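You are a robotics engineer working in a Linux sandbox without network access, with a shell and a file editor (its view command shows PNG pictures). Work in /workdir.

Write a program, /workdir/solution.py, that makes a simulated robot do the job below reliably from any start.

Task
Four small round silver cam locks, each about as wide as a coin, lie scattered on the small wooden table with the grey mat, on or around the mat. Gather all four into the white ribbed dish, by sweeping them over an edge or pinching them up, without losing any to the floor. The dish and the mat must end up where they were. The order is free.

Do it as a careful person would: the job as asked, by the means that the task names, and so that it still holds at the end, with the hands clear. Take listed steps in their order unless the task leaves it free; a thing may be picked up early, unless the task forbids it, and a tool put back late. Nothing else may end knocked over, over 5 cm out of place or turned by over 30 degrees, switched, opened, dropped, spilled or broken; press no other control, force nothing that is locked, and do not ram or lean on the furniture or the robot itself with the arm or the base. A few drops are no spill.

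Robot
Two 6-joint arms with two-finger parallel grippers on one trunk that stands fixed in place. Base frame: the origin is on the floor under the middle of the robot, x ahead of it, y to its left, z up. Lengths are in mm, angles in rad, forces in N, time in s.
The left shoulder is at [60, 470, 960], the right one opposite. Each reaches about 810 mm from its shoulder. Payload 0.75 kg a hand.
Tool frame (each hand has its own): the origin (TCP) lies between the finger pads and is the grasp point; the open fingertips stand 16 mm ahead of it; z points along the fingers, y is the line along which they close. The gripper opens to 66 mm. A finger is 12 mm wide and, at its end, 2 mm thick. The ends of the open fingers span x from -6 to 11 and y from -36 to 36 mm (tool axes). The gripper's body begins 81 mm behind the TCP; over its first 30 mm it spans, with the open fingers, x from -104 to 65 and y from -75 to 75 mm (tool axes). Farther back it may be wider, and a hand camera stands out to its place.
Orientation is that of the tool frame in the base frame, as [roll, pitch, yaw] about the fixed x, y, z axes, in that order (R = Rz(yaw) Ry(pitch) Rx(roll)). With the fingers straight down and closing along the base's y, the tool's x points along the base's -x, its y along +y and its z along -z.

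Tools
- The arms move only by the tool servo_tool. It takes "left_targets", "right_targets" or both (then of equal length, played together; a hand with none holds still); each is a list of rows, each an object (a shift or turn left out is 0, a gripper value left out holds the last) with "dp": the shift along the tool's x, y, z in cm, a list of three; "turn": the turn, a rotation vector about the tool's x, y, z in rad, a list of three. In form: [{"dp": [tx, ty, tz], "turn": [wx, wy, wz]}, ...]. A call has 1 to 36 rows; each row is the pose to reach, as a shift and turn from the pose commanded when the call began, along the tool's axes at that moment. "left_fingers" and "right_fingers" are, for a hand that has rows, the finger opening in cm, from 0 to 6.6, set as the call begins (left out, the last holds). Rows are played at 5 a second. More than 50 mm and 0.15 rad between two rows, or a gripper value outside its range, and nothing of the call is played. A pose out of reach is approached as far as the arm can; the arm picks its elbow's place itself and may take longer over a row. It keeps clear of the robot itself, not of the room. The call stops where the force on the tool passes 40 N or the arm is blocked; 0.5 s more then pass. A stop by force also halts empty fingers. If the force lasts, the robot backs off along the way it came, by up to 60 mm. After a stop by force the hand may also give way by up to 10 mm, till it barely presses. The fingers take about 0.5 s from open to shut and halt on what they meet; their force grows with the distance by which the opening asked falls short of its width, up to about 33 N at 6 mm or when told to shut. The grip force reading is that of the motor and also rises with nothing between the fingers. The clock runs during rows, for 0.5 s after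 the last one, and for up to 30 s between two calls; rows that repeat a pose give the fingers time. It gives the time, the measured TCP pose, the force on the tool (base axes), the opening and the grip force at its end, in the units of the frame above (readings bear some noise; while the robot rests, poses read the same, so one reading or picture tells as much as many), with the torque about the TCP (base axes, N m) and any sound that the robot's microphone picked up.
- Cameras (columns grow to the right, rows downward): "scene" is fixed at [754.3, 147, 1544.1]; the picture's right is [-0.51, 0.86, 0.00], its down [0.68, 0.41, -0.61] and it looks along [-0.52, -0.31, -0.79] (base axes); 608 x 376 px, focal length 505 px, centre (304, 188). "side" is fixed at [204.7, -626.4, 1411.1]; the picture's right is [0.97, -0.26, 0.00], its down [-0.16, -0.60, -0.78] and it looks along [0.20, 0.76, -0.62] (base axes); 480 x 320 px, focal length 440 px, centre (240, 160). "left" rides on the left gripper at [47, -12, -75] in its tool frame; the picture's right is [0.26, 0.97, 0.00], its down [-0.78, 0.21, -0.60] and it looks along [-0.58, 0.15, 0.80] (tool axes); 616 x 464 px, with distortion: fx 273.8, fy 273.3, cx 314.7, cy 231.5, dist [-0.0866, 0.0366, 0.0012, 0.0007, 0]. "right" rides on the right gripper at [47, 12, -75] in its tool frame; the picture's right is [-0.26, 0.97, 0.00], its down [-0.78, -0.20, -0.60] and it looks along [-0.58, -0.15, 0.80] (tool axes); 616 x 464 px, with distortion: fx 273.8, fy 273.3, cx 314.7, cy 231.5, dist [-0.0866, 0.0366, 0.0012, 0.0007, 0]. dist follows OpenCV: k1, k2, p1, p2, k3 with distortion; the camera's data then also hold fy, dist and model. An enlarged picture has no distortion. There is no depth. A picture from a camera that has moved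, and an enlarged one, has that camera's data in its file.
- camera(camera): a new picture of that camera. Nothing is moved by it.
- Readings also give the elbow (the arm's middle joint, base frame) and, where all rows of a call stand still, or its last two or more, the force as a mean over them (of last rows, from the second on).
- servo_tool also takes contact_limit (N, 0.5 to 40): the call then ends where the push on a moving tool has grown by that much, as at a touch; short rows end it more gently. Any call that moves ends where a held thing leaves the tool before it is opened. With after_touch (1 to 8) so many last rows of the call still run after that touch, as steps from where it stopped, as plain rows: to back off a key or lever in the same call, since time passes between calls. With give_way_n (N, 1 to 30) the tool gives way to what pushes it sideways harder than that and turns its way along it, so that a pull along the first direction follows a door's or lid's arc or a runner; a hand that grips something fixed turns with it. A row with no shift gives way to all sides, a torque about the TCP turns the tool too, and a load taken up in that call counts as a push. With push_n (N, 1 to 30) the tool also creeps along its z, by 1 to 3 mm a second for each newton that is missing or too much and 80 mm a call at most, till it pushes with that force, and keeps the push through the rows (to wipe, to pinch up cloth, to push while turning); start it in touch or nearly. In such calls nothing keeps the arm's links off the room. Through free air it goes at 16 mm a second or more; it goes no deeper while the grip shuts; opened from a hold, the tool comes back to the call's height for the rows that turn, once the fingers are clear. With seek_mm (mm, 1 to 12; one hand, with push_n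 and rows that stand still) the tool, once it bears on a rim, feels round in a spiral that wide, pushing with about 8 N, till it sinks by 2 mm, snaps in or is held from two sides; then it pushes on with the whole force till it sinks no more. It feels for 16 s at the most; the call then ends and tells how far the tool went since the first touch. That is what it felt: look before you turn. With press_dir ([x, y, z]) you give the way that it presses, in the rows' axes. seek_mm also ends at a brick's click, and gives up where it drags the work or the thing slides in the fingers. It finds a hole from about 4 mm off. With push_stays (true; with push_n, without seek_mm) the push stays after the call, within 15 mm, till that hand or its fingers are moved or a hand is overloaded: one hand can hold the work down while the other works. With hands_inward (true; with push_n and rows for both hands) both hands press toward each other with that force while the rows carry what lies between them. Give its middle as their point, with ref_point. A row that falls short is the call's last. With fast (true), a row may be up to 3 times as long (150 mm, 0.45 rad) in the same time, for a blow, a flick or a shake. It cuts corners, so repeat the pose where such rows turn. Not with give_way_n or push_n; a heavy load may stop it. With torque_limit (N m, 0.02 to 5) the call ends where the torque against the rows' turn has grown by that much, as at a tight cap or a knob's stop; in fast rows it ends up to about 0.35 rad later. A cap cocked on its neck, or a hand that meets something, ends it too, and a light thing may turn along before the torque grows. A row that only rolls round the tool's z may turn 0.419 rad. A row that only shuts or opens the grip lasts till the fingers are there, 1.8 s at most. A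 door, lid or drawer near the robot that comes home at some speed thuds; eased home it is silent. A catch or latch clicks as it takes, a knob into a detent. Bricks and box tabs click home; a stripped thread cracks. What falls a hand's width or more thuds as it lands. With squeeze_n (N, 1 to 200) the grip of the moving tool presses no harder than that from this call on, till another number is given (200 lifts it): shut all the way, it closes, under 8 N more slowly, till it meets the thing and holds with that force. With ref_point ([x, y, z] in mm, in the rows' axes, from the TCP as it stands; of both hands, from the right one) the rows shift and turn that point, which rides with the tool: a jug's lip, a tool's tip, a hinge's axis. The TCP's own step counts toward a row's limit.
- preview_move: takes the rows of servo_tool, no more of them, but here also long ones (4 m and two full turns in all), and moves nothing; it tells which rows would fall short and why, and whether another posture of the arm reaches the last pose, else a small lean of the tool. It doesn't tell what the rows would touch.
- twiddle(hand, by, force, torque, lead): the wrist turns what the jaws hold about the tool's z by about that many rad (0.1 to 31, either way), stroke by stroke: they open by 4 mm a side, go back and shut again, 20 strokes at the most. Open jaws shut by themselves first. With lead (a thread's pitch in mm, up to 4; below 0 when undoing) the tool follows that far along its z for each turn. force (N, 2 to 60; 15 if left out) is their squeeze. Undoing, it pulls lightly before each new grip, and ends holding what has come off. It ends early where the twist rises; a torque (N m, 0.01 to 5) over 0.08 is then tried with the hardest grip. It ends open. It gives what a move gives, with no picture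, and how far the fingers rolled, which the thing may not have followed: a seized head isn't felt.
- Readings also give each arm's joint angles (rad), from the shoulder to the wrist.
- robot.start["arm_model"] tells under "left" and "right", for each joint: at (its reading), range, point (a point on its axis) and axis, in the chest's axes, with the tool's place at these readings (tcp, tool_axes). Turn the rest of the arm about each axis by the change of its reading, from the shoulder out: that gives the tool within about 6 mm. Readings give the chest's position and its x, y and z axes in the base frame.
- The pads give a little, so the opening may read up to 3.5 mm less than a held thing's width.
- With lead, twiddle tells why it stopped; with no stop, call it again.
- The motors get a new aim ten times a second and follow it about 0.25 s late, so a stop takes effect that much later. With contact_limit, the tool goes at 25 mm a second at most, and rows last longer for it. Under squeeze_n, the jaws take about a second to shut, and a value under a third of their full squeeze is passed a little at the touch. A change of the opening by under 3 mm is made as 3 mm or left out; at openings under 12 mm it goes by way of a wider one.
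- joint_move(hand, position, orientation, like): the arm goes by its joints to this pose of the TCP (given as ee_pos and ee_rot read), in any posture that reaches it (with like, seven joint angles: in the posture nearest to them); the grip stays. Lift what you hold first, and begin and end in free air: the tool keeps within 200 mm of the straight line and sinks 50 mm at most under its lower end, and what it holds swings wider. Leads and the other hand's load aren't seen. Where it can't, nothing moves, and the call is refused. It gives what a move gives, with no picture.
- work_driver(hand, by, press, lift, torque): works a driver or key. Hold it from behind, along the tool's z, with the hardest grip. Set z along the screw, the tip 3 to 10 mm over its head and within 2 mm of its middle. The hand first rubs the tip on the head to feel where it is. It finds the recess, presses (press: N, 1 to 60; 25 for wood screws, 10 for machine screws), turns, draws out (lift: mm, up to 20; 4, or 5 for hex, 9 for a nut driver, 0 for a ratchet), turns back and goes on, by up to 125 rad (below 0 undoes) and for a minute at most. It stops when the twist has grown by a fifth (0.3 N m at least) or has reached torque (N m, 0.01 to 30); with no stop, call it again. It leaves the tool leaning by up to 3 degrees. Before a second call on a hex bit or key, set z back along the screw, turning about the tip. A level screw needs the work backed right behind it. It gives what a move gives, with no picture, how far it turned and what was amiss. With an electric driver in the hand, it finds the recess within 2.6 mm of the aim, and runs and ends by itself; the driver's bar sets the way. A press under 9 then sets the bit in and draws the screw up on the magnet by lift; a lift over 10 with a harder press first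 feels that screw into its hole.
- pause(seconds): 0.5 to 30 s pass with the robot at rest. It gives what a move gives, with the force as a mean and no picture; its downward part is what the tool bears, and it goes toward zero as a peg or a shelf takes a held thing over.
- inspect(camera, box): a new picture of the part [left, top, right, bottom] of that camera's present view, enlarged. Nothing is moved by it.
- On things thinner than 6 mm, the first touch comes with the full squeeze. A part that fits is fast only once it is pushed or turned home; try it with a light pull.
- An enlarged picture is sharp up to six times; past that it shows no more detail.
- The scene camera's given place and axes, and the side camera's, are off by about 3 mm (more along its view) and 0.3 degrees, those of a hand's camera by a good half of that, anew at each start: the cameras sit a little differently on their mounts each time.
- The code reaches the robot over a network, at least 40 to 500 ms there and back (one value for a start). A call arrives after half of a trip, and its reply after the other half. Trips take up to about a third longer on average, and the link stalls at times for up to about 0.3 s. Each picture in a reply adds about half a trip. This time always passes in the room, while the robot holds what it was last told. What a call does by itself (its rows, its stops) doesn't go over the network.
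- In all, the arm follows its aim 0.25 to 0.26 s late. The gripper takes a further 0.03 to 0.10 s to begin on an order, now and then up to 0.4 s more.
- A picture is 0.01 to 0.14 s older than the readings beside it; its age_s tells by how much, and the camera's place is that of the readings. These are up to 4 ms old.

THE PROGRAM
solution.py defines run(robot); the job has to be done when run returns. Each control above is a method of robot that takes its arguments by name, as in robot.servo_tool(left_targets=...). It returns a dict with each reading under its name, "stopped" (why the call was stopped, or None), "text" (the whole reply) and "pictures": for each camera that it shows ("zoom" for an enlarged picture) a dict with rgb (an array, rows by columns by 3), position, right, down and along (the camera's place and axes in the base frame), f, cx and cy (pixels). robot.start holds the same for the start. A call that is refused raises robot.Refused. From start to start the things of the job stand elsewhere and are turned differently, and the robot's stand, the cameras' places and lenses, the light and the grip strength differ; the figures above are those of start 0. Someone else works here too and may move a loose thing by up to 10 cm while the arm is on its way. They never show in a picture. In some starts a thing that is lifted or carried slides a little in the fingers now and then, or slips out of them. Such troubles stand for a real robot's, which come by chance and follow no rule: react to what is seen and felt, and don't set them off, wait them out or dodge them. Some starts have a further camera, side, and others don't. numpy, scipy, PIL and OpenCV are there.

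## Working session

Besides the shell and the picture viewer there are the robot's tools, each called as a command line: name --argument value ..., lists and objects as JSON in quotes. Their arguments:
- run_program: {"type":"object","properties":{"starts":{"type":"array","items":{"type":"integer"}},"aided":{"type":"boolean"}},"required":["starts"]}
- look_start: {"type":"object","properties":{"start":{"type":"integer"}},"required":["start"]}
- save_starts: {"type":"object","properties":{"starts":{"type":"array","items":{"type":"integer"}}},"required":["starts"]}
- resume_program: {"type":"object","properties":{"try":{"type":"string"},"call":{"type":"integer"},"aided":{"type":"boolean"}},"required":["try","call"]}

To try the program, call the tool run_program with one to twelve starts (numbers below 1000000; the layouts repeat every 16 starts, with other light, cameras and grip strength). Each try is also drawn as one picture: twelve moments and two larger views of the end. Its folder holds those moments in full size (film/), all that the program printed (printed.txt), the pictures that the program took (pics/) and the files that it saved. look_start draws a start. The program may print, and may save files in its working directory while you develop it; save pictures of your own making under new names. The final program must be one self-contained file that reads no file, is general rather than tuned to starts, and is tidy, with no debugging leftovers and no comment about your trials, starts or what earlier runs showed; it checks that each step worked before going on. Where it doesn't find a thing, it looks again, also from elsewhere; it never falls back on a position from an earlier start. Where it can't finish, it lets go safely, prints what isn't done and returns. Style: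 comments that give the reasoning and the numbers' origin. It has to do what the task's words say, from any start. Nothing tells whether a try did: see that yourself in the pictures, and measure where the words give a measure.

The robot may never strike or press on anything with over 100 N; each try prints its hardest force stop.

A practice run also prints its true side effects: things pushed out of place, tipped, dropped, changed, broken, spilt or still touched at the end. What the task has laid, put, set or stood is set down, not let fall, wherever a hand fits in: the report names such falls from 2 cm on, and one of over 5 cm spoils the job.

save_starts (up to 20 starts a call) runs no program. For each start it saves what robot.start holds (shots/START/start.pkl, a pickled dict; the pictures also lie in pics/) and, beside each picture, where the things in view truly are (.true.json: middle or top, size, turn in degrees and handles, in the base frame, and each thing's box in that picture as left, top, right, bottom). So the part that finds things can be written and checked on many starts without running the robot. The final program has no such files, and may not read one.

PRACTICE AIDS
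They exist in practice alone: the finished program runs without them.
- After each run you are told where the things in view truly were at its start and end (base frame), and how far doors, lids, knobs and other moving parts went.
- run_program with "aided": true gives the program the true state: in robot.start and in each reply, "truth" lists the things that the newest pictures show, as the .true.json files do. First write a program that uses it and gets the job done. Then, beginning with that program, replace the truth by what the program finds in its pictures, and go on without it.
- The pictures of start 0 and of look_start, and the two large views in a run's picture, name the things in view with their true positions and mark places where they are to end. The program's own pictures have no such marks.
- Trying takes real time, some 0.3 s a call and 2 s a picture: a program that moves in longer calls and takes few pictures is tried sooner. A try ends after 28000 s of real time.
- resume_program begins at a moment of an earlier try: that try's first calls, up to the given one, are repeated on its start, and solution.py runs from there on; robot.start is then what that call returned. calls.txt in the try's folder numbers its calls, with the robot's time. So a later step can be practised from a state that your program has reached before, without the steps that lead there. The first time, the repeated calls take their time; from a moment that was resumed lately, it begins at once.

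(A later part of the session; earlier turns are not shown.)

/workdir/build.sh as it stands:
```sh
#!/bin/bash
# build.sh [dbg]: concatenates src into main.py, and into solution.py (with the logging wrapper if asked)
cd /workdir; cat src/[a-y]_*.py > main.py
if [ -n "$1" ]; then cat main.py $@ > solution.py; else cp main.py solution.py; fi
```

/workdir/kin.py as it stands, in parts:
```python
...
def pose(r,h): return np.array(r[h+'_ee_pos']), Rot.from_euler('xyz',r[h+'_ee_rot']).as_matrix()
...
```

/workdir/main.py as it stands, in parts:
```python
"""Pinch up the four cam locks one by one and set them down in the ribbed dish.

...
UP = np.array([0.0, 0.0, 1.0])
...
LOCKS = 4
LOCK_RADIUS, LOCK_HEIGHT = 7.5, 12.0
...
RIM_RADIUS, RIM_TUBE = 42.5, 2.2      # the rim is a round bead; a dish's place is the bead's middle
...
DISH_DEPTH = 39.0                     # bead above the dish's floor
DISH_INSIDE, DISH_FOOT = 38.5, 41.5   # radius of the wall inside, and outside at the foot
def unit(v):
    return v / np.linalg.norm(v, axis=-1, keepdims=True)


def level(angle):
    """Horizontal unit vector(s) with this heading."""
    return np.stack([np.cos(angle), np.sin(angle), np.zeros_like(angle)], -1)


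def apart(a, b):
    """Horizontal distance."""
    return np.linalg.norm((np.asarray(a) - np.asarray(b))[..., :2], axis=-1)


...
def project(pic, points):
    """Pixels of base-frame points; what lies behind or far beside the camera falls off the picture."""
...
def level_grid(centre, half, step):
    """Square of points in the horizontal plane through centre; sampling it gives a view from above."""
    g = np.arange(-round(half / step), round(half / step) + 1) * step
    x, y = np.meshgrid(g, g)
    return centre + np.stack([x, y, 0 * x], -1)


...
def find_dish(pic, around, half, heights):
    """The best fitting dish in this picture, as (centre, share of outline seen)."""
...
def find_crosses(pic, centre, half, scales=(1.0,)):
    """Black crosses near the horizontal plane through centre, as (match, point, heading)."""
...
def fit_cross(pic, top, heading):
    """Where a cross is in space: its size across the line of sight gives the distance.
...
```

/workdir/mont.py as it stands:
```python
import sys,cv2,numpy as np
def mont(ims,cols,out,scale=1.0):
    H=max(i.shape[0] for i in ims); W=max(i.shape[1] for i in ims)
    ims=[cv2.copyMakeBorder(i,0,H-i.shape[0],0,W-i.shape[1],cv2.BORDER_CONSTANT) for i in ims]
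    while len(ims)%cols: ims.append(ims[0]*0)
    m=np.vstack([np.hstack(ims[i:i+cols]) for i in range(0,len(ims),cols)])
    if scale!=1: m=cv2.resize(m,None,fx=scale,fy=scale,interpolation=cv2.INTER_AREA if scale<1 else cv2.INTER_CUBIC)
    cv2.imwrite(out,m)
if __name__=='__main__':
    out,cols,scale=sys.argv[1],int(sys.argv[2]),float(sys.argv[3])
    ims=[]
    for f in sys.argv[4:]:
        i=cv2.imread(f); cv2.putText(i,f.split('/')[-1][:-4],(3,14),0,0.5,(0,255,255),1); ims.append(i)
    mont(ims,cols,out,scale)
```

View /workdir/v/wood.png

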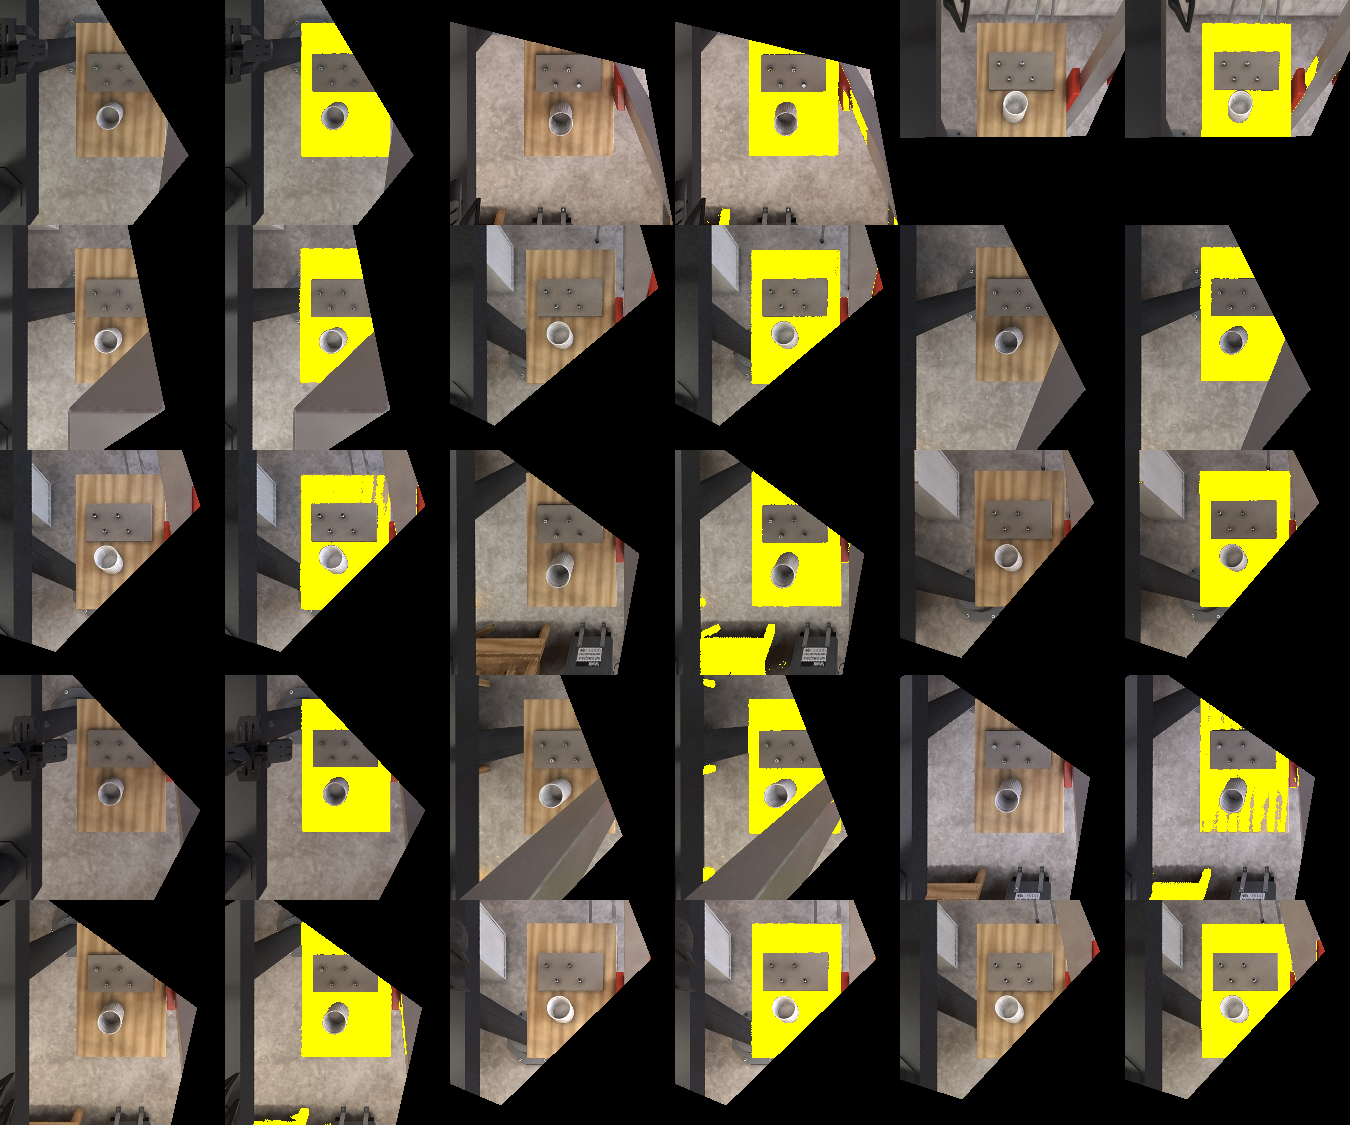

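```bash
cd /workdir && cat > src/d_arm.py <<'E'


# --------------------------------------------------------------------------------------------- arm

WRIST_TO_TCP = 200.0
# How far a joint's command has to run ahead before friction lets the joint follow, for a falling
# and a rising angle. The shoulder's is the large one. These are first values; each move tunes them.
FIRST_LEAD = np.array([[-2.5, -30, -9, -3, -6, -3], [2.5, 9, 11, 3, 3, 3]]) / 1000
NO_MOVE = 0.0012                      # a joint's step that shifts the fingers by well under 1 mm


class Interrupted(Exception):
    """A step did not go as planned; the job takes a new look at the table."""


def attitude(heading, tilt, bank=0.0):
    """Tool axes: fingers leaning by tilt toward heading and closing across it, camera behind them."""
    return Rotation.from_euler("xyz", [bank, np.pi - tilt, heading]).as_matrix()


def turn_between(start, end):
    """Rotation vector from one set of tool axes to another, in the former's axes."""
    return Rotation.from_matrix(start.T @ end).as_rotvec()


class Arm:
    """One arm, with straight moves that make up for the friction in its joints."""

    def __init__(self, robot, side):
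        self.robot, self.side = robot, side
        model, chest = robot.start["arm_model"][side], np.array(robot.start["chest position"])
        self.used = [j for j, axis in enumerate(model["axis"]) if np.any(axis)]
        self.model_angles = np.array(model["at"])[self.used]
        self.pivots = np.array(model["point"])[self.used] + chest
        self.joint_axes = unit(np.array(model["axis"])[self.used])
        self.model_tcp = model["tcp"] + chest
        self.model_tool = Rotation.from_matrix(np.transpose(model["tool_axes"])).as_matrix()
        self.shoulder = self.pivots[1]
        self.lead = FIRST_LEAD.copy()
        self.read(robot.start)
        self.command = self.angles
        self.mount = dict(robot.start["pictures"][side])
        self.mount["position"] = (self.mount["position"] - self.tcp) @ self.axes
        for key in ("right", "down", "along"):
            self.mount[key] = self.mount[key] @ self.axes

    def forward(self, angles):
        """The TCP, the tool's axes and the Jacobian at these joint angles."""
        turns = Rotation.from_rotvec(self.joint_axes * (angles - self.model_angles)[:, None]).as_matrix()
        frame, shift, pivots, axes = np.eye(3), np.zeros(3), [], []
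        for turn, pivot, axis in zip(turns, self.pivots, self.joint_axes):
            pivots.append(frame @ pivot + shift)
            axes.append(frame @ axis)
            shift, frame = shift + frame @ (pivot - turn @ pivot), frame @ turn
        tcp = frame @ self.model_tcp + shift
        return tcp, frame @ self.model_tool, np.hstack([np.cross(axes, tcp - pivots), axes]).T

    def inverse(self, tcp, axes, angles):
        """The joint angles for a pose, in the posture nearest to the given ones."""
        for _ in range(25):
            at, now, jacobian = self.forward(angles)
            step = np.linalg.lstsq(jacobian, np.r_[tcp - at, now @ turn_between(now, axes)], rcond=None)[0]
            angles = angles + step / max(1, abs(step).max() / 0.2)
            if abs(step).max() < 1e-5:
                break
        return angles

    def read(self, reply):
        self.tcp = np.array(reply[self.side + "_ee_pos"])
        self.axes = Rotation.from_euler("xyz", reply[self.side + "_ee_rot"]).as_matrix()
        self.angles = self.inverse(self.tcp, self.axes, np.array(reply[self.side + "_joint angles"])[self.used])
        self.width = reply[self.side + "_width"]

    def view(self):
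        """The hand camera's data where it is now."""
        pic = dict(self.mount, position=self.tcp + self.axes @ self.mount["position"])
        return dict(pic, **{key: self.axes @ self.mount[key] for key in ("right", "down", "along")})

    def bearing(self, point):
        return np.arctan2(point[1] - self.shoulder[1], point[0] - self.shoulder[0])

    def stretch(self, tcp, axes):
        """Distance from shoulder to wrist; the elbow is straight at 606."""
        return np.linalg.norm(tcp - WRIST_TO_TCP * axes[..., 2] - self.shoulder, axis=-1)

    def play(self, commands, **options):
        """Send joint commands as rows, which count from the last commanded pose."""
        tcp, axes, _ = self.forward(self.command)
        rows = [{"dp": list((at - tcp) @ axes / 10), "turn": list(turn_between(axes, to))}
                for at, to, _ in map(self.forward, commands)]
        if "fingers" in options:
            options[self.side + "_fingers"] = options.pop("fingers") / 10
        reply = self.robot.servo_tool(**{self.side + "_targets": rows}, **options)
        self.read(reply)
        self.command = self.angles if reply["stopped"] else commands[-1]
        if reply["stopped"]:
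            raise Interrupted(f"{self.side} arm stopped: {reply['stopped']}")

    def move(self, tcp, axes, step=15.0, free=True, **options):
        """Go straight to a pose, by step mm a row. Only moves in free air tune the leads."""
        shift, turn = tcp - self.tcp, turn_between(self.axes, axes)
        count = int(np.clip(np.ceil(max(np.linalg.norm(shift), 250 * np.linalg.norm(turn)) / step), 1, 33))
        aim, expected, command = self.angles, self.angles, self.command
        lead, way, commands = command - expected, np.zeros(6), []
        for part in np.arange(1, count + 1) / count:
            aim = self.inverse(self.tcp + part * shift, self.axes @ Rotation.from_rotvec(part * turn).as_matrix(), aim)
            moving = abs(aim - expected) > NO_MOVE
            way = np.where(moving, np.sign(aim - expected), way)
            lead = np.where(moving, np.where(way > 0, self.lead[1], self.lead[0]), lead)
            if not commands:
                commands.append(expected + lead)        # take up the slack first, so all joints start together
            expected = np.where(moving, aim, expected)
            commands.append(expected + lead)
        self.play(commands + commands[-1:] * 2, **options)
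        if free:
            for row, sign in enumerate((-1, 1)):
                seen = np.clip(self.command - self.angles, FIRST_LEAD[row] - 0.02, FIRST_LEAD[row] + 0.02)
                self.lead[row] += 0.7 * (seen - self.lead[row]) * (way == sign)

    def settle(self, tcp, axes, within=1.2, **options):
        """Move, and mend the horizontal miss until it is small."""
        for _ in range(4):
            self.move(tcp, axes, **options)
            if apart(self.tcp, tcp) < within and abs(self.tcp[2] - tcp[2]) < 4:
                break

    def grip(self, opening, rows=4, **options):
        self.play([self.command] * rows, fingers=opening, **options)
E
cat > src/e_plan.py <<'E'


# ---------------------------------------------------------------------------------------- planning

TIP_Z, TIP_BACK, TIP_FRONT = 16.0, 9.5, -0.5   # a fingertip's edge in tool axes; +x is the camera's side
PINCH_OPENING = 34.0                  # leaves 9 mm to each side of a lock
RELEASE_OPENING = 20.0                # just frees it, so that the fingers stay slim inside the dish
EASY_STRETCH, MOST_STRETCH = 555.0, 584.0   # nearer to straight, friction reads as a push of 40 N


def hand_hull(opening):
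    """Points on the gripper's outside, in tool axes, from its outlines in the pictures."""
    points = []
    for back in np.arange(0, 80, 4.0):
        front, rear = max(TIP_FRONT - 0.37 * back, -27), min(TIP_BACK + 0.29 * back, 29)
        outer = opening / 2 + min(2 + 0.40 * back, 27)
        points += [(x, side * y, TIP_Z - back) for x in (front, rear) for side in (-1, 1)
                   for y in (opening / 2, (opening / 2 + outer) / 2, outer)]
    points += [(x, y, -73) for x in (-25, 25) for y in range(-77, 78, 11)]                    # rail
    points += [(x, y, z) for x, z in ((45, -68), (65, -70), (65, -82), (65, -95)) for y in (-24, -8, 8, 24)]  # camera
    points += [(x, y, -98) for x in (-65, -90, -115) for y in (-22, 0, 22)]                   # counterweight
    return np.array(points, float)


def headroom(points, dish, locks, margin, hollow):
    """How far these points (last two axes) could sink before they meet the dish or a lock.

    The things are grown sideways by margin, with steep flanks. Only a hollow dish may be entered.
    """
    def flank(gap):
        return 5 * np.maximum(gap - margin, 0)
    r = apart(points, dish)
    gap = np.maximum(r - RIM_RADIUS - RIM_TUBE, (DISH_INSIDE - r) if hollow else 0)
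    ground = dish[2] + RIM_TUBE - flank(gap)
    for lock in locks:
        ground = np.maximum(ground, lock[2] + LOCK_HEIGHT / 2 - flank(apart(points, lock) - LOCK_RADIUS))
    return (points[..., 2] - ground).min(-1)


def pinch_tcp(lock, axes):
    """The TCP that puts the fingertips' edges across a lock, with their lowest corner at its foot."""
    lean = -axes[..., 2, 0, None]
    across = 4.5 - 2.5 * lean         # leaning, the pad crosses the lock's side nearer to its front
    edge = lock + UP * ((TIP_BACK - across) * lean - LOCK_HEIGHT / 2)
    return edge - across * axes[..., 0] - TIP_Z * axes[..., 2]


def strain(arm, tcp, axes):
    """Cost of stretching the arm this far."""
    stretch = arm.stretch(tcp, axes)
    return (np.maximum(stretch - EASY_STRETCH, 0) / 8) ** 2 + 1000 * (stretch > MOST_STRETCH)


def plan_pinch(arm, lock, dish, others):
    """The cheapest tool axes for pinching a lock, and their cost: upright, easy to reach, with room."""
    ways = np.radians([(swing, tilt) for swing in range(-40, 41, 10) for tilt in range(10, 53, 3)])
    axes = np.array([attitude(arm.bearing(lock) + swing, tilt) for swing, tilt in ways])
    tcp = pinch_tcp(lock, axes)
    hull = tcp[:, None] + hand_hull(PINCH_OPENING) @ axes.transpose(0, 2, 1)
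    cost = strain(arm, tcp, axes) + 4 * abs(ways[:, 0]) + 25 * ways[:, 1] ** 2
    cost += 0.5 * np.maximum(14 - headroom(hull, dish, others, 10, False), 0).clip(0, 30)
    cost += 10 * np.maximum(5 - headroom(hull, dish, others, 4, False), 0)
    return axes[cost.argmin()], cost.min()


def held_hull(held, upright):
    """Points on the rims of a lock whose middle and axis in tool axes are given."""
    ring = LOCK_RADIUS * level(np.arange(8) * np.pi / 4)
    lean = Rotation.align_vectors([upright], [UP])[0]
    return held + lean.apply(np.vstack([ring - UP * LOCK_HEIGHT / 2, ring + UP * LOCK_HEIGHT / 2]))


def plan_release(arm, held, upright, dish, inside, only=None):
    """Where to open in the dish, as (TCP, tool axes, cost): on the floor, or as low as there is room.

    Places near the wall are preferred, as they leave room for the other locks.
    """
    ways = np.radians([(swing, tilt, bank) for swing in (-25, 0, 25) for tilt in range(-10, 46, 5)
                       for bank in (-12, 0, 12)])
    choices = [attitude(arm.bearing(dish) + way[0], *way[1:]) for way in ways] if only is None else [only]
    spots = level_grid(dish - DISH_DEPTH * UP, 28, 4).reshape(-1, 3)
    spots = spots[apart(spots, dish) < 28]
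    hull = np.vstack([hand_hull(RELEASE_OPENING), held_hull(held, upright)])
    best = (None, None, np.inf)
    for axes in choices:
        shape = (hull - held) @ axes.T
        shape, middles = shape[shape[:, 2] < 60], spots - UP * shape[:, 2].min()
        if strain(arm, middles - axes @ held, axes).min() > best[2]:
            continue
        drop, wary = (np.maximum(-headroom(middles[:, None] + shape, dish, inside, margin, True), 0)
                      for margin in (2.5, 5.5))
        tcp = middles - axes @ held + drop[:, None] * UP
        leaning = np.arccos(np.clip((axes @ upright)[2], -1, 1))
        cost = drop + 0.4 * wary + strain(arm, tcp, axes) + 12 * leaning ** 2
        cost += 0.25 * np.maximum(20 - apart(spots, dish), 0) * (len(inside) < LOCKS - 1)
        if cost.min() < best[2]:
            best = (tcp[cost.argmin()], axes, cost.min())
    return best
E
./build.sh; cat > t4.py <<'E'
import pickle,json,time,types
from main import *
np.set_printoptions(suppress=True,linewidth=200,precision=1)
a=attitude(.7,.4); d=level(.7); z=np.sin(.4)*d-np.cos(.4)*UP; y=np.cross(UP,d); print(abs(a-np.column_stack([np.cross(y,z),y,z])).max())
for s in (0,1,3,5,7,9,13,15):
    T=json.load(open(f'shots/{s}/pics/000_scene.true.json'))['things']
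    rb=types.SimpleNamespace(start=pickle.load(open(f'shots/{s}/start.pkl','rb')))
    D=np.array([o['centre'] for o in T if o['name']=='ramekin'][0]); M=D+[30,160,-9]; dish=D+[0,0,21]
    L=list(M+np.array([[-90,20,0],[-50,-40,0],[0,20,0],[40,-40,0]]))
    arms=[Arm(rb,h) for h in('left','right')]; inside=[]; print('start',s)
    while L:
        t=time.time(); opts=[]
        for arm in arms:
            for i,l in enumerate(L):
                ax,c=plan_pinch(arm,l,dish,L[:i]+L[i+1:]); 
                if c<1000: opts.append((c+(1000 if apart(arm.shoulder,dish)>735 else max(0,apart(arm.shoulder,dish)-640)/5),c,arm,i,ax))
        _,c,arm,i,ax=min(opts,key=lambda o:o[0]); l=L.pop(i); tcp=pinch_tcp(l,ax)
        held,upr=(l-tcp)@ax,UP@ax; t1=time.time()
        p,R,c2=plan_release(arm,held,upr,dish,inside); m=p+R@held
        ang=lambda R:np.degrees([np.arctan2(R[1,1],R[0,1])-np.pi/2-arm.bearing(l),np.arcsin(-R[2,0]),np.arcsin(R[2,1])])
        low=(p+held_hull(held,upr)@R.T)[:,2].min()-785
        print(' ',arm.side,(l-M)[:2],'pick c %.1f'%c,ang(ax),'str %.0f'%arm.stretch(tcp,ax),'room %.0f'%headroom(tcp+hand_hull(34)@ax.T,dish,L,4,False),'| put c %.1f'%c2,(m-dish)[:2],'drop %.1f'%low,ang(R),'str %.0f'%arm.stretch(p,R),'%.1f %.1fs'%(t1-t,time.time()-t1))
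        inside.append(np.r_[m[:2],791])
E
python3 t4.py
```

```text
1.1102230246251565e-16
start 0
  right [-90.  20.] pick c 0.8 [ 0. 10.  0.] str 551 room 83 | put c 2.9 [12. -4.] drop 0.9 [-20.4  10.  -11.8] str 481 0.1 0.3s
  right [-50. -40.] pick c 0.8 [ 0. 10. -0.] str 532 room 47 | put c 5.3 [-8.  0.] drop 0.0 [-36.3 -10.    0. ] str 534 0.0 0.5s
  right [ 40. -40.] pick c 3.7 [ 0. 22. -0.] str 554 room 21 | put c 12.4 [ 4. 20.] drop 6.8 [23.6 20.  11.3] str 478 0.0 0.6s
  right [ 0. 20.] pick c 4.8 [-0. 25.  0.] str 555 room 260 | put c 15.3 [16.  4.] drop 9.4 [-14.1  10.  -11.8] str 488 0.0 0.8s
start 1
  right [-50. -40.] pick c 2.7 [-0. 19.  0.] str 552 room 41 | put c 2.6 [12.  8.] drop 0.0 [-10.3  15.    0. ] str 520 0.1 0.3s
  right [-90.  20.] pick c 3.9 [-0. 22. -0.] str 559 room 276 | put c 6.4 [-8.  8.] drop 0.0 [-42.7  -5.   12. ] str 557 0.0 0.5s
  right [ 0. 20.] pick c 12.4 [-0. 40.  0.] str 559 room 130 | put c 12.1 [  8. -12.] drop -0.0 [-10.9   0.  -12. ] str 561 0.0 0.6s
  right [ 40. -40.] pick c 13.8 [-20.  40.   0.] str 559 room 20 | put c 15.5 [20.  0.] drop 10.1 [-30.  25.   0.] str 495 0.0 0.8s
start 3
  right [-50. -40.] pick c 6.0 [-0. 28.  0.] str 553 room 33 | put c 1.7 [ 8. 16.] drop 0.0 [15.6 20.   0. ] str 537 0.1 0.2s
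  right [-90.  20.] pick c 8.6 [ 0. 31.  0.] str 564 room 237 | put c 7.1 [ 8. -4.] drop 0.0 [  8.5   5.  -12. ] str 557 0.0 0.3s
  right [ 0. 20.] pick c 21.1 [ 0. 49.  0.] str 568 room 139 | put c 13.6 [20.  0.] drop 7.1 [-34.7  25.    0. ] str 521 0.0 0.5s
  right [ 40. -40.] pick c 26.5 [-20.  43.   0.] str 581 room 16 | put c 12.7 [-8.  8.] drop 2.7 [-28.1   5.   12. ] str 551 0.0 0.6s
start 5
  left [-90.  20.] pick c 0.8 [ 0. 10.  0.] str 510 room 118 | put c 35.1 [ 12. -12.] drop 17.9 [-9.5 45.  -0. ] str 571 0.1 0.1s
  left [-50. -40.] pick c 1.9 [-0. 16.  0.] str 554 room 83 | put c 33.7 [ 12. -12.] drop 18.3 [-6.9 45.  -0. ] str 570 0.0 0.2s
  left [ 0. 20.] pick c 2.7 [ 0. 19.  0.] str 552 room 154 | put c 34.0 [ 16. -12.] drop 18.6 [-14.2  45.   -0. ] str 573 0.0 0.2s
  left [ 40. -40.] pick c 10.4 [ 0. 34. -0.] str 565 room 156 | put c 32.8 [ 12. -12.] drop 20.7 [-11.4  45.   -0. ] str 568 0.0 0.3s
start 7
  right [-50. -40.] pick c 4.8 [ 0. 25. -0.] str 556 room 36 | put c 1.8 [12.  8.] drop 0.0 [-9.9 15.   0. ] str 545 0.1 0.2s
  right [-90.  20.] pick c 6.9 [-0. 28.  0.] str 563 room 253 | put c 10.7 [-8.  8.] drop 0.5 [-15.   5.  12.] str 567 0.0 0.4s
  right [ 0. 20.] pick c 18.8 [ 0. 49. -0.] str 560 room 129 | put c 13.7 [ 12. -12.] drop 5.3 [-39.6  20.  -11.3] str 545 0.0 0.5s
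  right [ 40. -40.] pick c 22.6 [-20.  46.  -0.] str 569 room 12 | put c 15.4 [20.  0.] drop 9.9 [-29.8  30.    0. ] str 505 0.0 0.6s
start 9
  right [-90.  20.] pick c 0.8 [ 0. 10.  0.] str 542 room 81 | put c 2.9 [12. -4.] drop 0.9 [-20.7  10.  -11.8] str 471 0.1 0.2s
  right [-50. -40.] pick c 0.8 [-0. 10.  0.] str 523 room 47 | put c 5.3 [-8.  0.] drop 0.0 [-36.5 -10.    0. ] str 525 0.0 0.4s
  right [ 40. -40.] pick c 2.8 [-0. 19.  0.] str 556 room 34 | put c 13.0 [ 4. 20.] drop 7.1 [23.6 20.  11.3] str 469 0.0 0.6s
  right [ 0. 20.] pick c 3.7 [-0. 22.  0.] str 556 room 275 | put c 15.0 [16.  8.] drop 10.5 [  8.7  20.  -11.3] str 432 0.0 0.7s
start 13
  right [-50. -40.] pick c 7.1 [-0. 28.  0.] str 564 room 33 | put c 1.7 [ 8. 16.] drop 0.0 [15.8 20.   0. ] str 546 0.1 0.2s
  right [-90.  20.] pick c 10.4 [ 0. 37. -0.] str 556 room 213 | put c 6.4 [16. -8.] drop 1.0 [-44.2  20.  -11.3] str 559 0.0 0.3s
  left [ 0. 20.] pick c 2.9 [ 0. 19. -0.] str 558 room 136 | put c 50.6 [-12.  12.] drop 32.3 [-12.7  45.    0. ] str 564 0.0 0.2s
  left [ 40. -40.] pick c 12.1 [ 0. 37.  0.] str 565 room 216 | put c 46.8 [-4.  4.] drop 28.8 [-10.8  45.    0. ] str 574 0.0 0.2s
start 15
  left [-90.  20.] pick c 0.8 [ 0. 10.  0.] str 508 room 118 | put c 34.2 [ 12. -12.] drop 17.9 [-9.6 45.   0. ] str 569 0.1 0.1s
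  left [-50. -40.] pick c 1.9 [ 0. 16. -0.] str 552 room 83 | put c 33.2 [ 12. -12.] drop 18.6 [-7. 45.  0.] str 568 0.0 0.2s
  left [ 0. 20.] pick c 2.7 [ 0. 19.  0.] str 551 room 155 | put c 32.7 [ 16. -12.] drop 18.3 [-14.3  45.    0. ] str 571 0.0 0.3s
  left [ 40. -40.] pick c 10.0 [-0. 34.  0.] str 564 room 155 | put c 32.1 [ 12. -12.] drop 20.7 [-11.5  45.    0. ] str 566 0.0 0.3s
```

```bash
cd /workdir && ls runs/005_start2/pics | grep png && python3 mont.py v/f.png 3 0.8 $(ls runs/005_start2/pics/*.png | tail -n 9)
```

```text
000_left.png
000_right.png
000_scene.png
000_side.png
005_zoom.png
006_left.png
008_zoom.png
009_left.png
012_zoom.png
013_left.png
014_zoom.png
016_zoom.png
017_zoom.png
```

View /workdir/v/f.png

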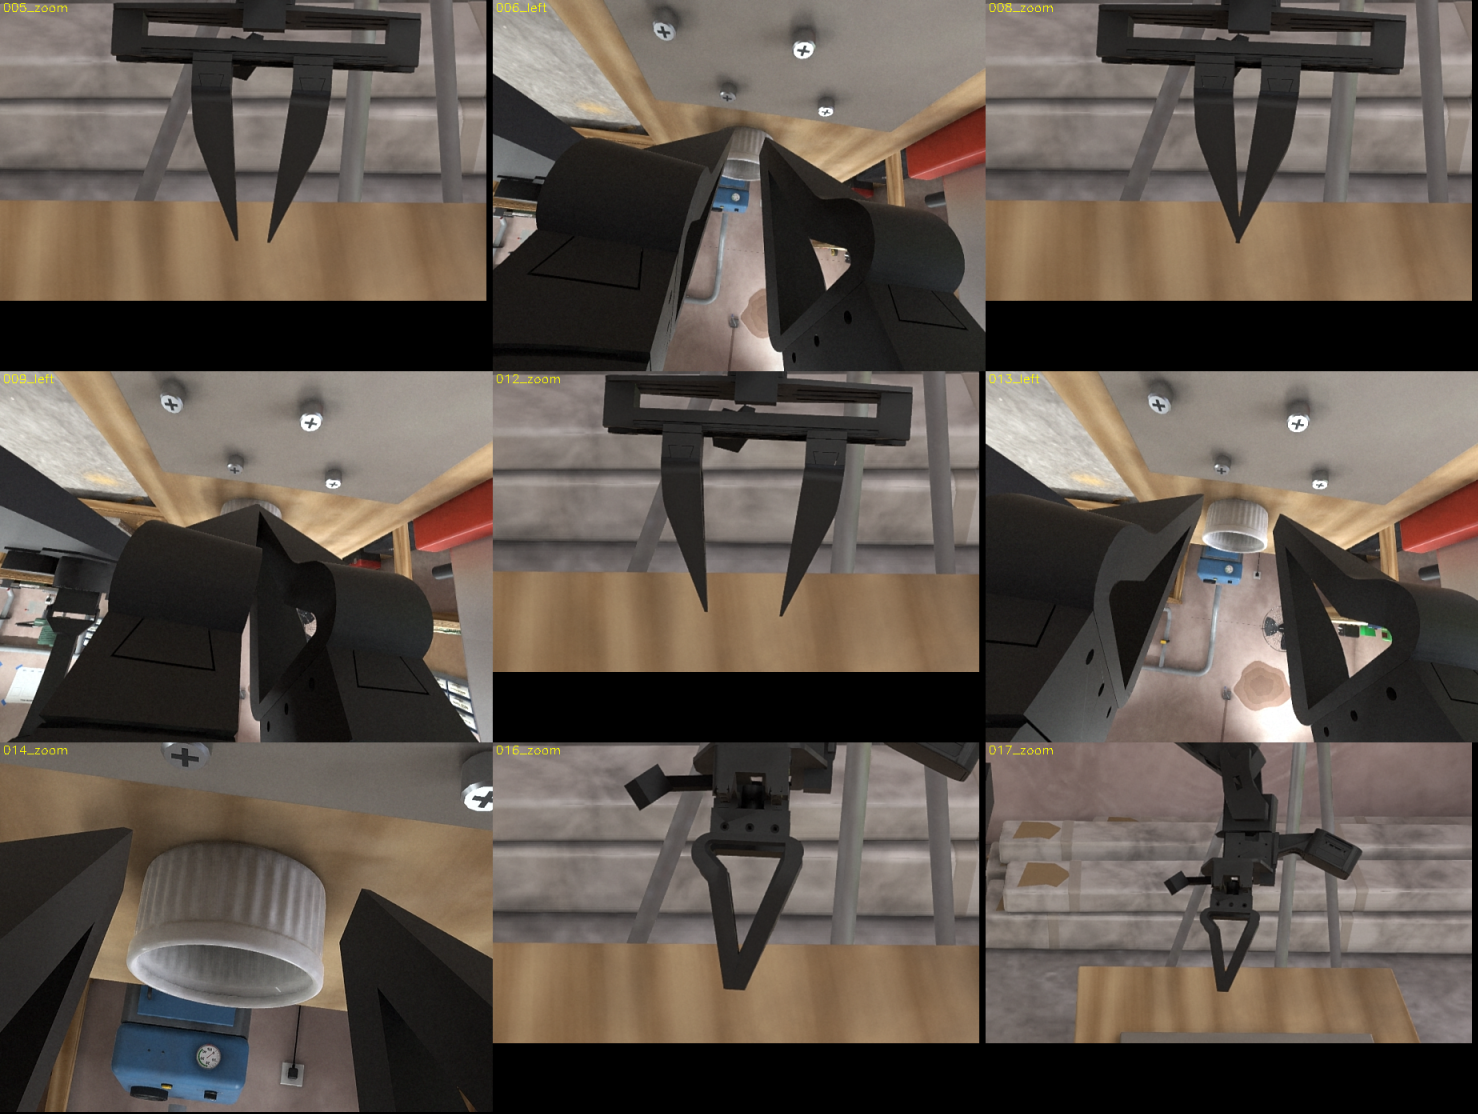

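```bash
cd /workdir && cat > src/f_job.py <<'E'


# --------------------------------------------------------------------------------------------- job

def enlarge(robot, camera, view, point, half):
    """Enlarged picture of the surroundings of a point, or None if they are out of this view."""
    height, width = view["rgb"].shape[:2]
    around = project(view, point + half * np.vstack([level(np.arange(8) * np.pi / 4), UP / 4, -UP / 4]))
    low, high = np.maximum(around.min(0), 0), np.minimum(around.max(0), (width, height))
    if (high - low).min() < 6:
        return None
    size = np.array([width, height]) * np.clip(((high - low) / (width, height)).max(), 1 / 6, 1)
    corner = np.clip((low + high - size) / 2, 0, (width, height) - size)
    box = [int(v) for v in np.r_[corner, corner + size].round()]
    return robot.inspect(camera=camera, box=box)["pictures"]["zoom"]


class Job:
    def __init__(self, robot):
        self.robot = robot
        self.arms = [Arm(robot, side) for side in ("left", "right")]
        self.dish = None
        self.locks = []
        self.inside = []

    def park(self, arm):
        tcp = arm.shoulder + (190, -0.5 * arm.shoulder[1], 90)
        arm.move(tcp, attitude(arm.bearing(tcp), 0.15), step=25)

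    def survey(self):
        truth = self.robot.camera(camera="scene")["truth"] + self.robot.camera(camera="side")["truth"]
        self.dish = [np.array(o["centre"]) + 21 * UP for o in truth if o["name"] == "ramekin"][0]
        locks = {tuple(o["centre"]) for o in truth if o["name"] == "cam lock"}
        self.locks = [np.array(lock) for lock in locks if apart(lock, self.dish) > 45]
        self.inside = [np.array(lock) - self.dish for lock in locks if apart(lock, self.dish) <= 45]

    def choose(self):
        best = (np.inf,)
        for arm in self.arms:
            far = 0.35 * max(apart(arm.shoulder, self.dish) - 620, 0)
            for i, lock in enumerate(self.locks):
                axes, cost = plan_pinch(arm, lock, self.dish, self.locks[:i] + self.locks[i + 1:])
                if cost + far < best[0]:
                    best = (cost + far, arm, lock, axes)
        return best[1:]

    def sight_lock(self, arm, lock, half):
        top = lock + UP * LOCK_HEIGHT / 2
        pic = enlarge(self.robot, arm.side, arm.view(), top, half + 8)
        crosses = find_crosses(pic, top, half, (0.9, 1, 1.1)) if pic else []
        if not crosses:
            raise Interrupted("the lock is not where it was")
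        match, point, heading = crosses[0]
        top, quality = fit_cross(pic, point, heading)
        note("lock", match, quality, top - UP * LOCK_HEIGHT / 2, top - UP * LOCK_HEIGHT / 2 - lock)
        return top - UP * LOCK_HEIGHT / 2

    def pinch(self, arm, lock, axes):
        back = -40 * axes[:, 2] * (1, 1, 0)
        arm.move(pinch_tcp(lock, axes) + back + UP * (self.dish[2] + 36 - lock[2]), axes, step=22, fingers=PINCH_OPENING)
        lock = self.sight_lock(arm, lock, 25)
        arm.move(pinch_tcp(lock, axes) + 24 * UP, axes, step=10)
        lock = self.sight_lock(arm, lock, 10)
        arm.settle(pinch_tcp(lock, axes) + 12 * UP, axes, step=5)
        arm.move(pinch_tcp(lock, axes), axes, step=4, free=False)
        enlarge(self.robot, arm.side, arm.view(), lock, 28)
        arm.grip(0, rows=5, squeeze_n=20)
        enlarge(self.robot, arm.side, arm.view(), lock, 28)
        held = (lock - arm.tcp) @ arm.axes * (1, 0, 1)
        note("held", held, arm.width)
        upright = UP @ arm.axes
        arm.move(arm.tcp + UP * (self.dish[2] + 24 - lock[2]), axes, step=8)
        return held, upright

    def put(self, arm, held, upright):
        tcp, axes, cost = plan_release(arm, held, upright, self.dish, [self.dish + lock for lock in self.inside])
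        above = self.dish[2] + 24 - (axes @ held)[2]
        arm.move(np.r_[tcp[:2], above], axes)
        self.robot.camera(camera=arm.side)
        pic = enlarge(self.robot, arm.side, arm.view(), self.dish - 15 * UP, 65)
        dish, share = find_dish(pic, self.dish, 20, [self.dish[2]])
        note("dish", share, dish, dish - self.dish)
        tcp = tcp + dish - self.dish
        arm.settle(np.r_[tcp[:2], above - 14], axes, step=5)
        arm.settle(tcp + 12 * UP, axes, step=6)
        arm.move(tcp, axes, step=4, free=False)
        enlarge(self.robot, "scene", self.robot.start["pictures"]["scene"], self.dish, 70)
        arm.grip(RELEASE_OPENING)
        arm.move(np.r_[arm.tcp[:2], above + 10], axes, step=8)
        self.robot.camera(camera=arm.side)

    def work(self):
        for arm in self.arms:
            self.park(arm)
        for _ in range(7):
            self.survey()
            if not self.locks:
                break
            arm, lock, axes = self.choose()
            note("chosen", arm.side, lock, np.degrees(np.arcsin(-axes[2, 0])))
            try:
                self.put(arm, *self.pinch(arm, lock, axes))
            except Interrupted as why:
                print(why)
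                arm.move(arm.tcp + 60 * UP, arm.axes)
            self.park(arm)


def run(robot):
    Job(robot).work()
E
cat > dbg.py <<'E'


# ---- practice wrapper
import pickle
np.set_printoptions(suppress=True, linewidth=200, precision=1)
LOG = []
def note(*a):
    print("   #", *[("%.2f" % x if isinstance(x, float) else x) for x in a]); LOG.append(("note", a, None))
class Spy:
    def __init__(s, robot):
        s.robot, s.start, s.Refused = robot, robot.start, robot.Refused; LOG.append(("start", None, robot.start)); s.n = 0
    def __getattr__(s, name):
        def call(**k):
            r = getattr(s.robot, name)(**k); s.n += 1
            LOG.append((name, {a: b for a, b in k.items() if "targets" not in a}, r))
            if name in ("camera", "inspect"): print("   [%d] %s %s" % (s.n, name, k))
            if r.get("stopped") or "sound" in r["text"] or "heard" in r["text"] or "short" in r["text"] or "reach" in r["text"]: print("TEXT", r["text"])
            return r
        return call
_move = Arm.move
def move(self, tcp, axes, *a, **k):
    try:
        _move(self, tcp, axes, *a, **k)
    finally:
        r = LOG[-1][2]; d = level(self.bearing(self.tcp)); B = np.array([d, np.cross(UP, d), UP])
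        print("[%d] t%.1f %s to" % (self.robot.n, r["clock"], self.side[0]), np.round(tcp), "miss rtz", B @ (self.tcp - tcp), "rot %.1f" % np.degrees(np.linalg.norm(turn_between(axes, self.axes))),
              "q4 %.2f" % self.angles[2], "F", np.round(B @ r[self.side + "_force"]), "w", self.width, "lead", np.round((self.command - self.angles) * 1e3).astype(int))
Arm.move = move
_run = run
def run(robot):
    try:
        _run(Spy(robot))
    finally:
        pickle.dump(LOG, open("log.pkl", "wb"))
E
python3 - <<'E'
import re
s=open('/workdir/src/e_plan.py').read()
s=s.replace('''        cost += 0.25 * np.maximum(20 - apart(spots, dish), 0) * (len(inside) < LOCKS - 1)
''','''        cost += 0.25 * np.maximum(20 - apart(spots, dish), 0) * (len(inside) < LOCKS - 1)
        cost += sum(0.5 * np.maximum(2 * LOCK_RADIUS + 2 - apart(spots, lock), 0) for lock in inside)
''')
open('/workdir/src/e_plan.py','w').write(s)
E
./build.sh dbg.py
```

```text
(no output)
```

run_program --starts '[1]' --aided true

```text
start 1: the program ran to its end; ended at 200 s after 124 calls; force stops 0; side effects: none; picture: runs/007_start1/film.png
truly, at the start (base frame, mm): cam lock middle [590.0, -36.0, 794.0], turned -90.0 degrees; ramekin middle [520.0, -156.0, 803.0], turned 0.0 degrees; cam lock middle [550.0, 24.0, 794.0], turned -90.0 degrees; cam lock middle [500.0, -36.0, 794.0], turned -90.0 degrees; cam lock middle [460.0, 24.0, 794.0], turned -90.0 degrees; heatproof iron mat middle [550.0, 4.0, 784.0], turned -90.0 degrees; lift platform middle [579.0, -66.0, 760.0], slid to -0.0 (shut 0.0, open 500.0)
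truly, at the end (base frame, mm): cam lock middle [514.0, -139.0, 794.0], turned -60.0 degrees; ramekin middle [520.0, -156.0, 803.0], turned 0.0 degrees; cam lock middle [499.0, -149.0, 794.0], turned -107.0 degrees; cam lock middle [520.0, -169.0, 794.0], turned -72.0 degrees; cam lock middle [532.0, -146.0, 794.0], turned -103.0 degrees
truly, parts that move: lift platform slides from 0 (shut) to 500 (open) mm: -0 at the start, -0 to -0 on the way, -0 at the end; cabinet lift crank turns from 0 (shut) to 360 (open) degrees: -0 at the start, -0 to -0 on the way, -0 at the end
.15 F [-24.  -3.   1.] w 33.6 lead [-3  7 -1 -6 -6  6]
   [100] inspect {'camera': 'right', 'box': [245, 52, 366, 144]}
   # lock 0.89027846 0.98 [586.3 -31.5 795.2] [-3.7  4.5  1.2]
[101] t165.5 r to [579. -34. 832.] miss rtz [-0.9 -1.1 -1.5] rot 0.2 q4 0.99 F [-26.  -1.   4.] w 33.6 lead [-1  6 -3 -3 -9  1]
   [102] inspect {'camera': 'right', 'box': [256, 107, 358, 184]}
   # lock 0.8851293 0.96 [587.  -33.  795.8] [ 0.7 -1.5  0.6]
[103] t167.7 r to [579. -36. 820.] miss rtz [-0.3  0.7 -0.7] rot 0.1 q4 0.99 F [-1. -0.  6.] w 33.6 lead [ -1   6  10  -7 -10   5]
[104] t169.5 r to [579. -36. 808.] miss rtz [0.2 0.6 0.1] rot 0.2 q4 0.99 F [-7. -1.  6.] w 33.6 lead [ -1   5  11  -7 -11   2]
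   [105] inspect {'camera': 'right', 'box': [233, 125, 380, 235]}
   [107] inspect {'camera': 'right', 'box': [231, 125, 378, 235]}
   # held [ 1.9 -0.  14.8] 13.70
[108] t175.2 r to [579. -35. 861.] miss rtz [ -2.2  -0.3 -13.5] rot 1.1 q4 0.97 F [-3. -0. -8.] w 13.7 lead [  0 -40  -7 -11   4   6]
[109] t180.4 r to [ 518. -143.  862.] miss rtz [ 0.3 -0.8 -0.2] rot 0.4 q4 1.11 F [-25.   3.  -0.] w 13.7 lead [-2  5 -3 -2  2 -4]
   [110] camera {'camera': 'right'}
   [111] inspect {'camera': 'right', 'box': [81, 0, 395, 236]}
   # dish 0.71 [ 519.7 -154.   830. ] [-0.3  2.   6. ]
[112] t182.8 r to [ 517. -141.  848.] miss rtz [1.5 2.4 0.2] rot 0.5 q4 1.12 F [ 5. -1.  6.] w 13.7 lead [ 1  3 15 -5 -7  2]
[113] t184.2 r to [ 517. -141.  848.] miss rtz [-1.4  0.1 -1.8] rot 0.4 q4 1.12 F [18. -1. -6.] w 13.7 lead [ -1 -36  10  -8   0   5]
[114] t185.7 r to [ 517. -141.  848.] miss rtz [-0.1 -1.6 -0.7] rot 0.3 q4 1.12 F [-3.  0. -8.] w 13.7 lead [  0 -37  -4  -6  -7   1]
[115] t187.1 r to [ 517. -141.  848.] miss rtz [ 2.1 -1.   2.3] rot 0.5 q4 1.12 F [ 1.  0. -7.] w 13.7 lead [  4 -35   2  -7  -6   0]
[116] t189.0 r to [ 517. -141.  835.] miss rtz [0.4 0.5 1.3] rot 0.3 q4 1.13 F [ 5. -0.  6.] w 13.7 lead [ 2  6 12 -5 -8  3]
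[117] t191.1 r to [ 517. -141.  823.] miss rtz [0.6 0.7 1.2] rot 0.3 q4 1.14 F [ 5. -1.  5.] w 13.7 lead [ 2  6 13 -5 -8  5]
   [118] inspect {'camera': 'scene', 'box': [167, 200, 268, 262]}
[120] t195.4 r to [ 516. -140.  872.] miss rtz [ 0.3  0.3 -0.9] rot 0.2 q4 1.09 F [ 1.  0. -8.] w 19.7 lead [  3 -40   0 -10  -2   8]
   [121] camera {'camera': 'right'}
[122] t199.7 r to [ 250. -235. 1050.] miss rtz [-3.4  0.4  5.7] rot 1.5 q4 1.92 F [14. -1.  5.] w 19.7 lead [ -3 -11   3  -1   5  -3]
   [123] camera {'camera': 'scene'}
   [124] camera {'camera': 'side'}
```

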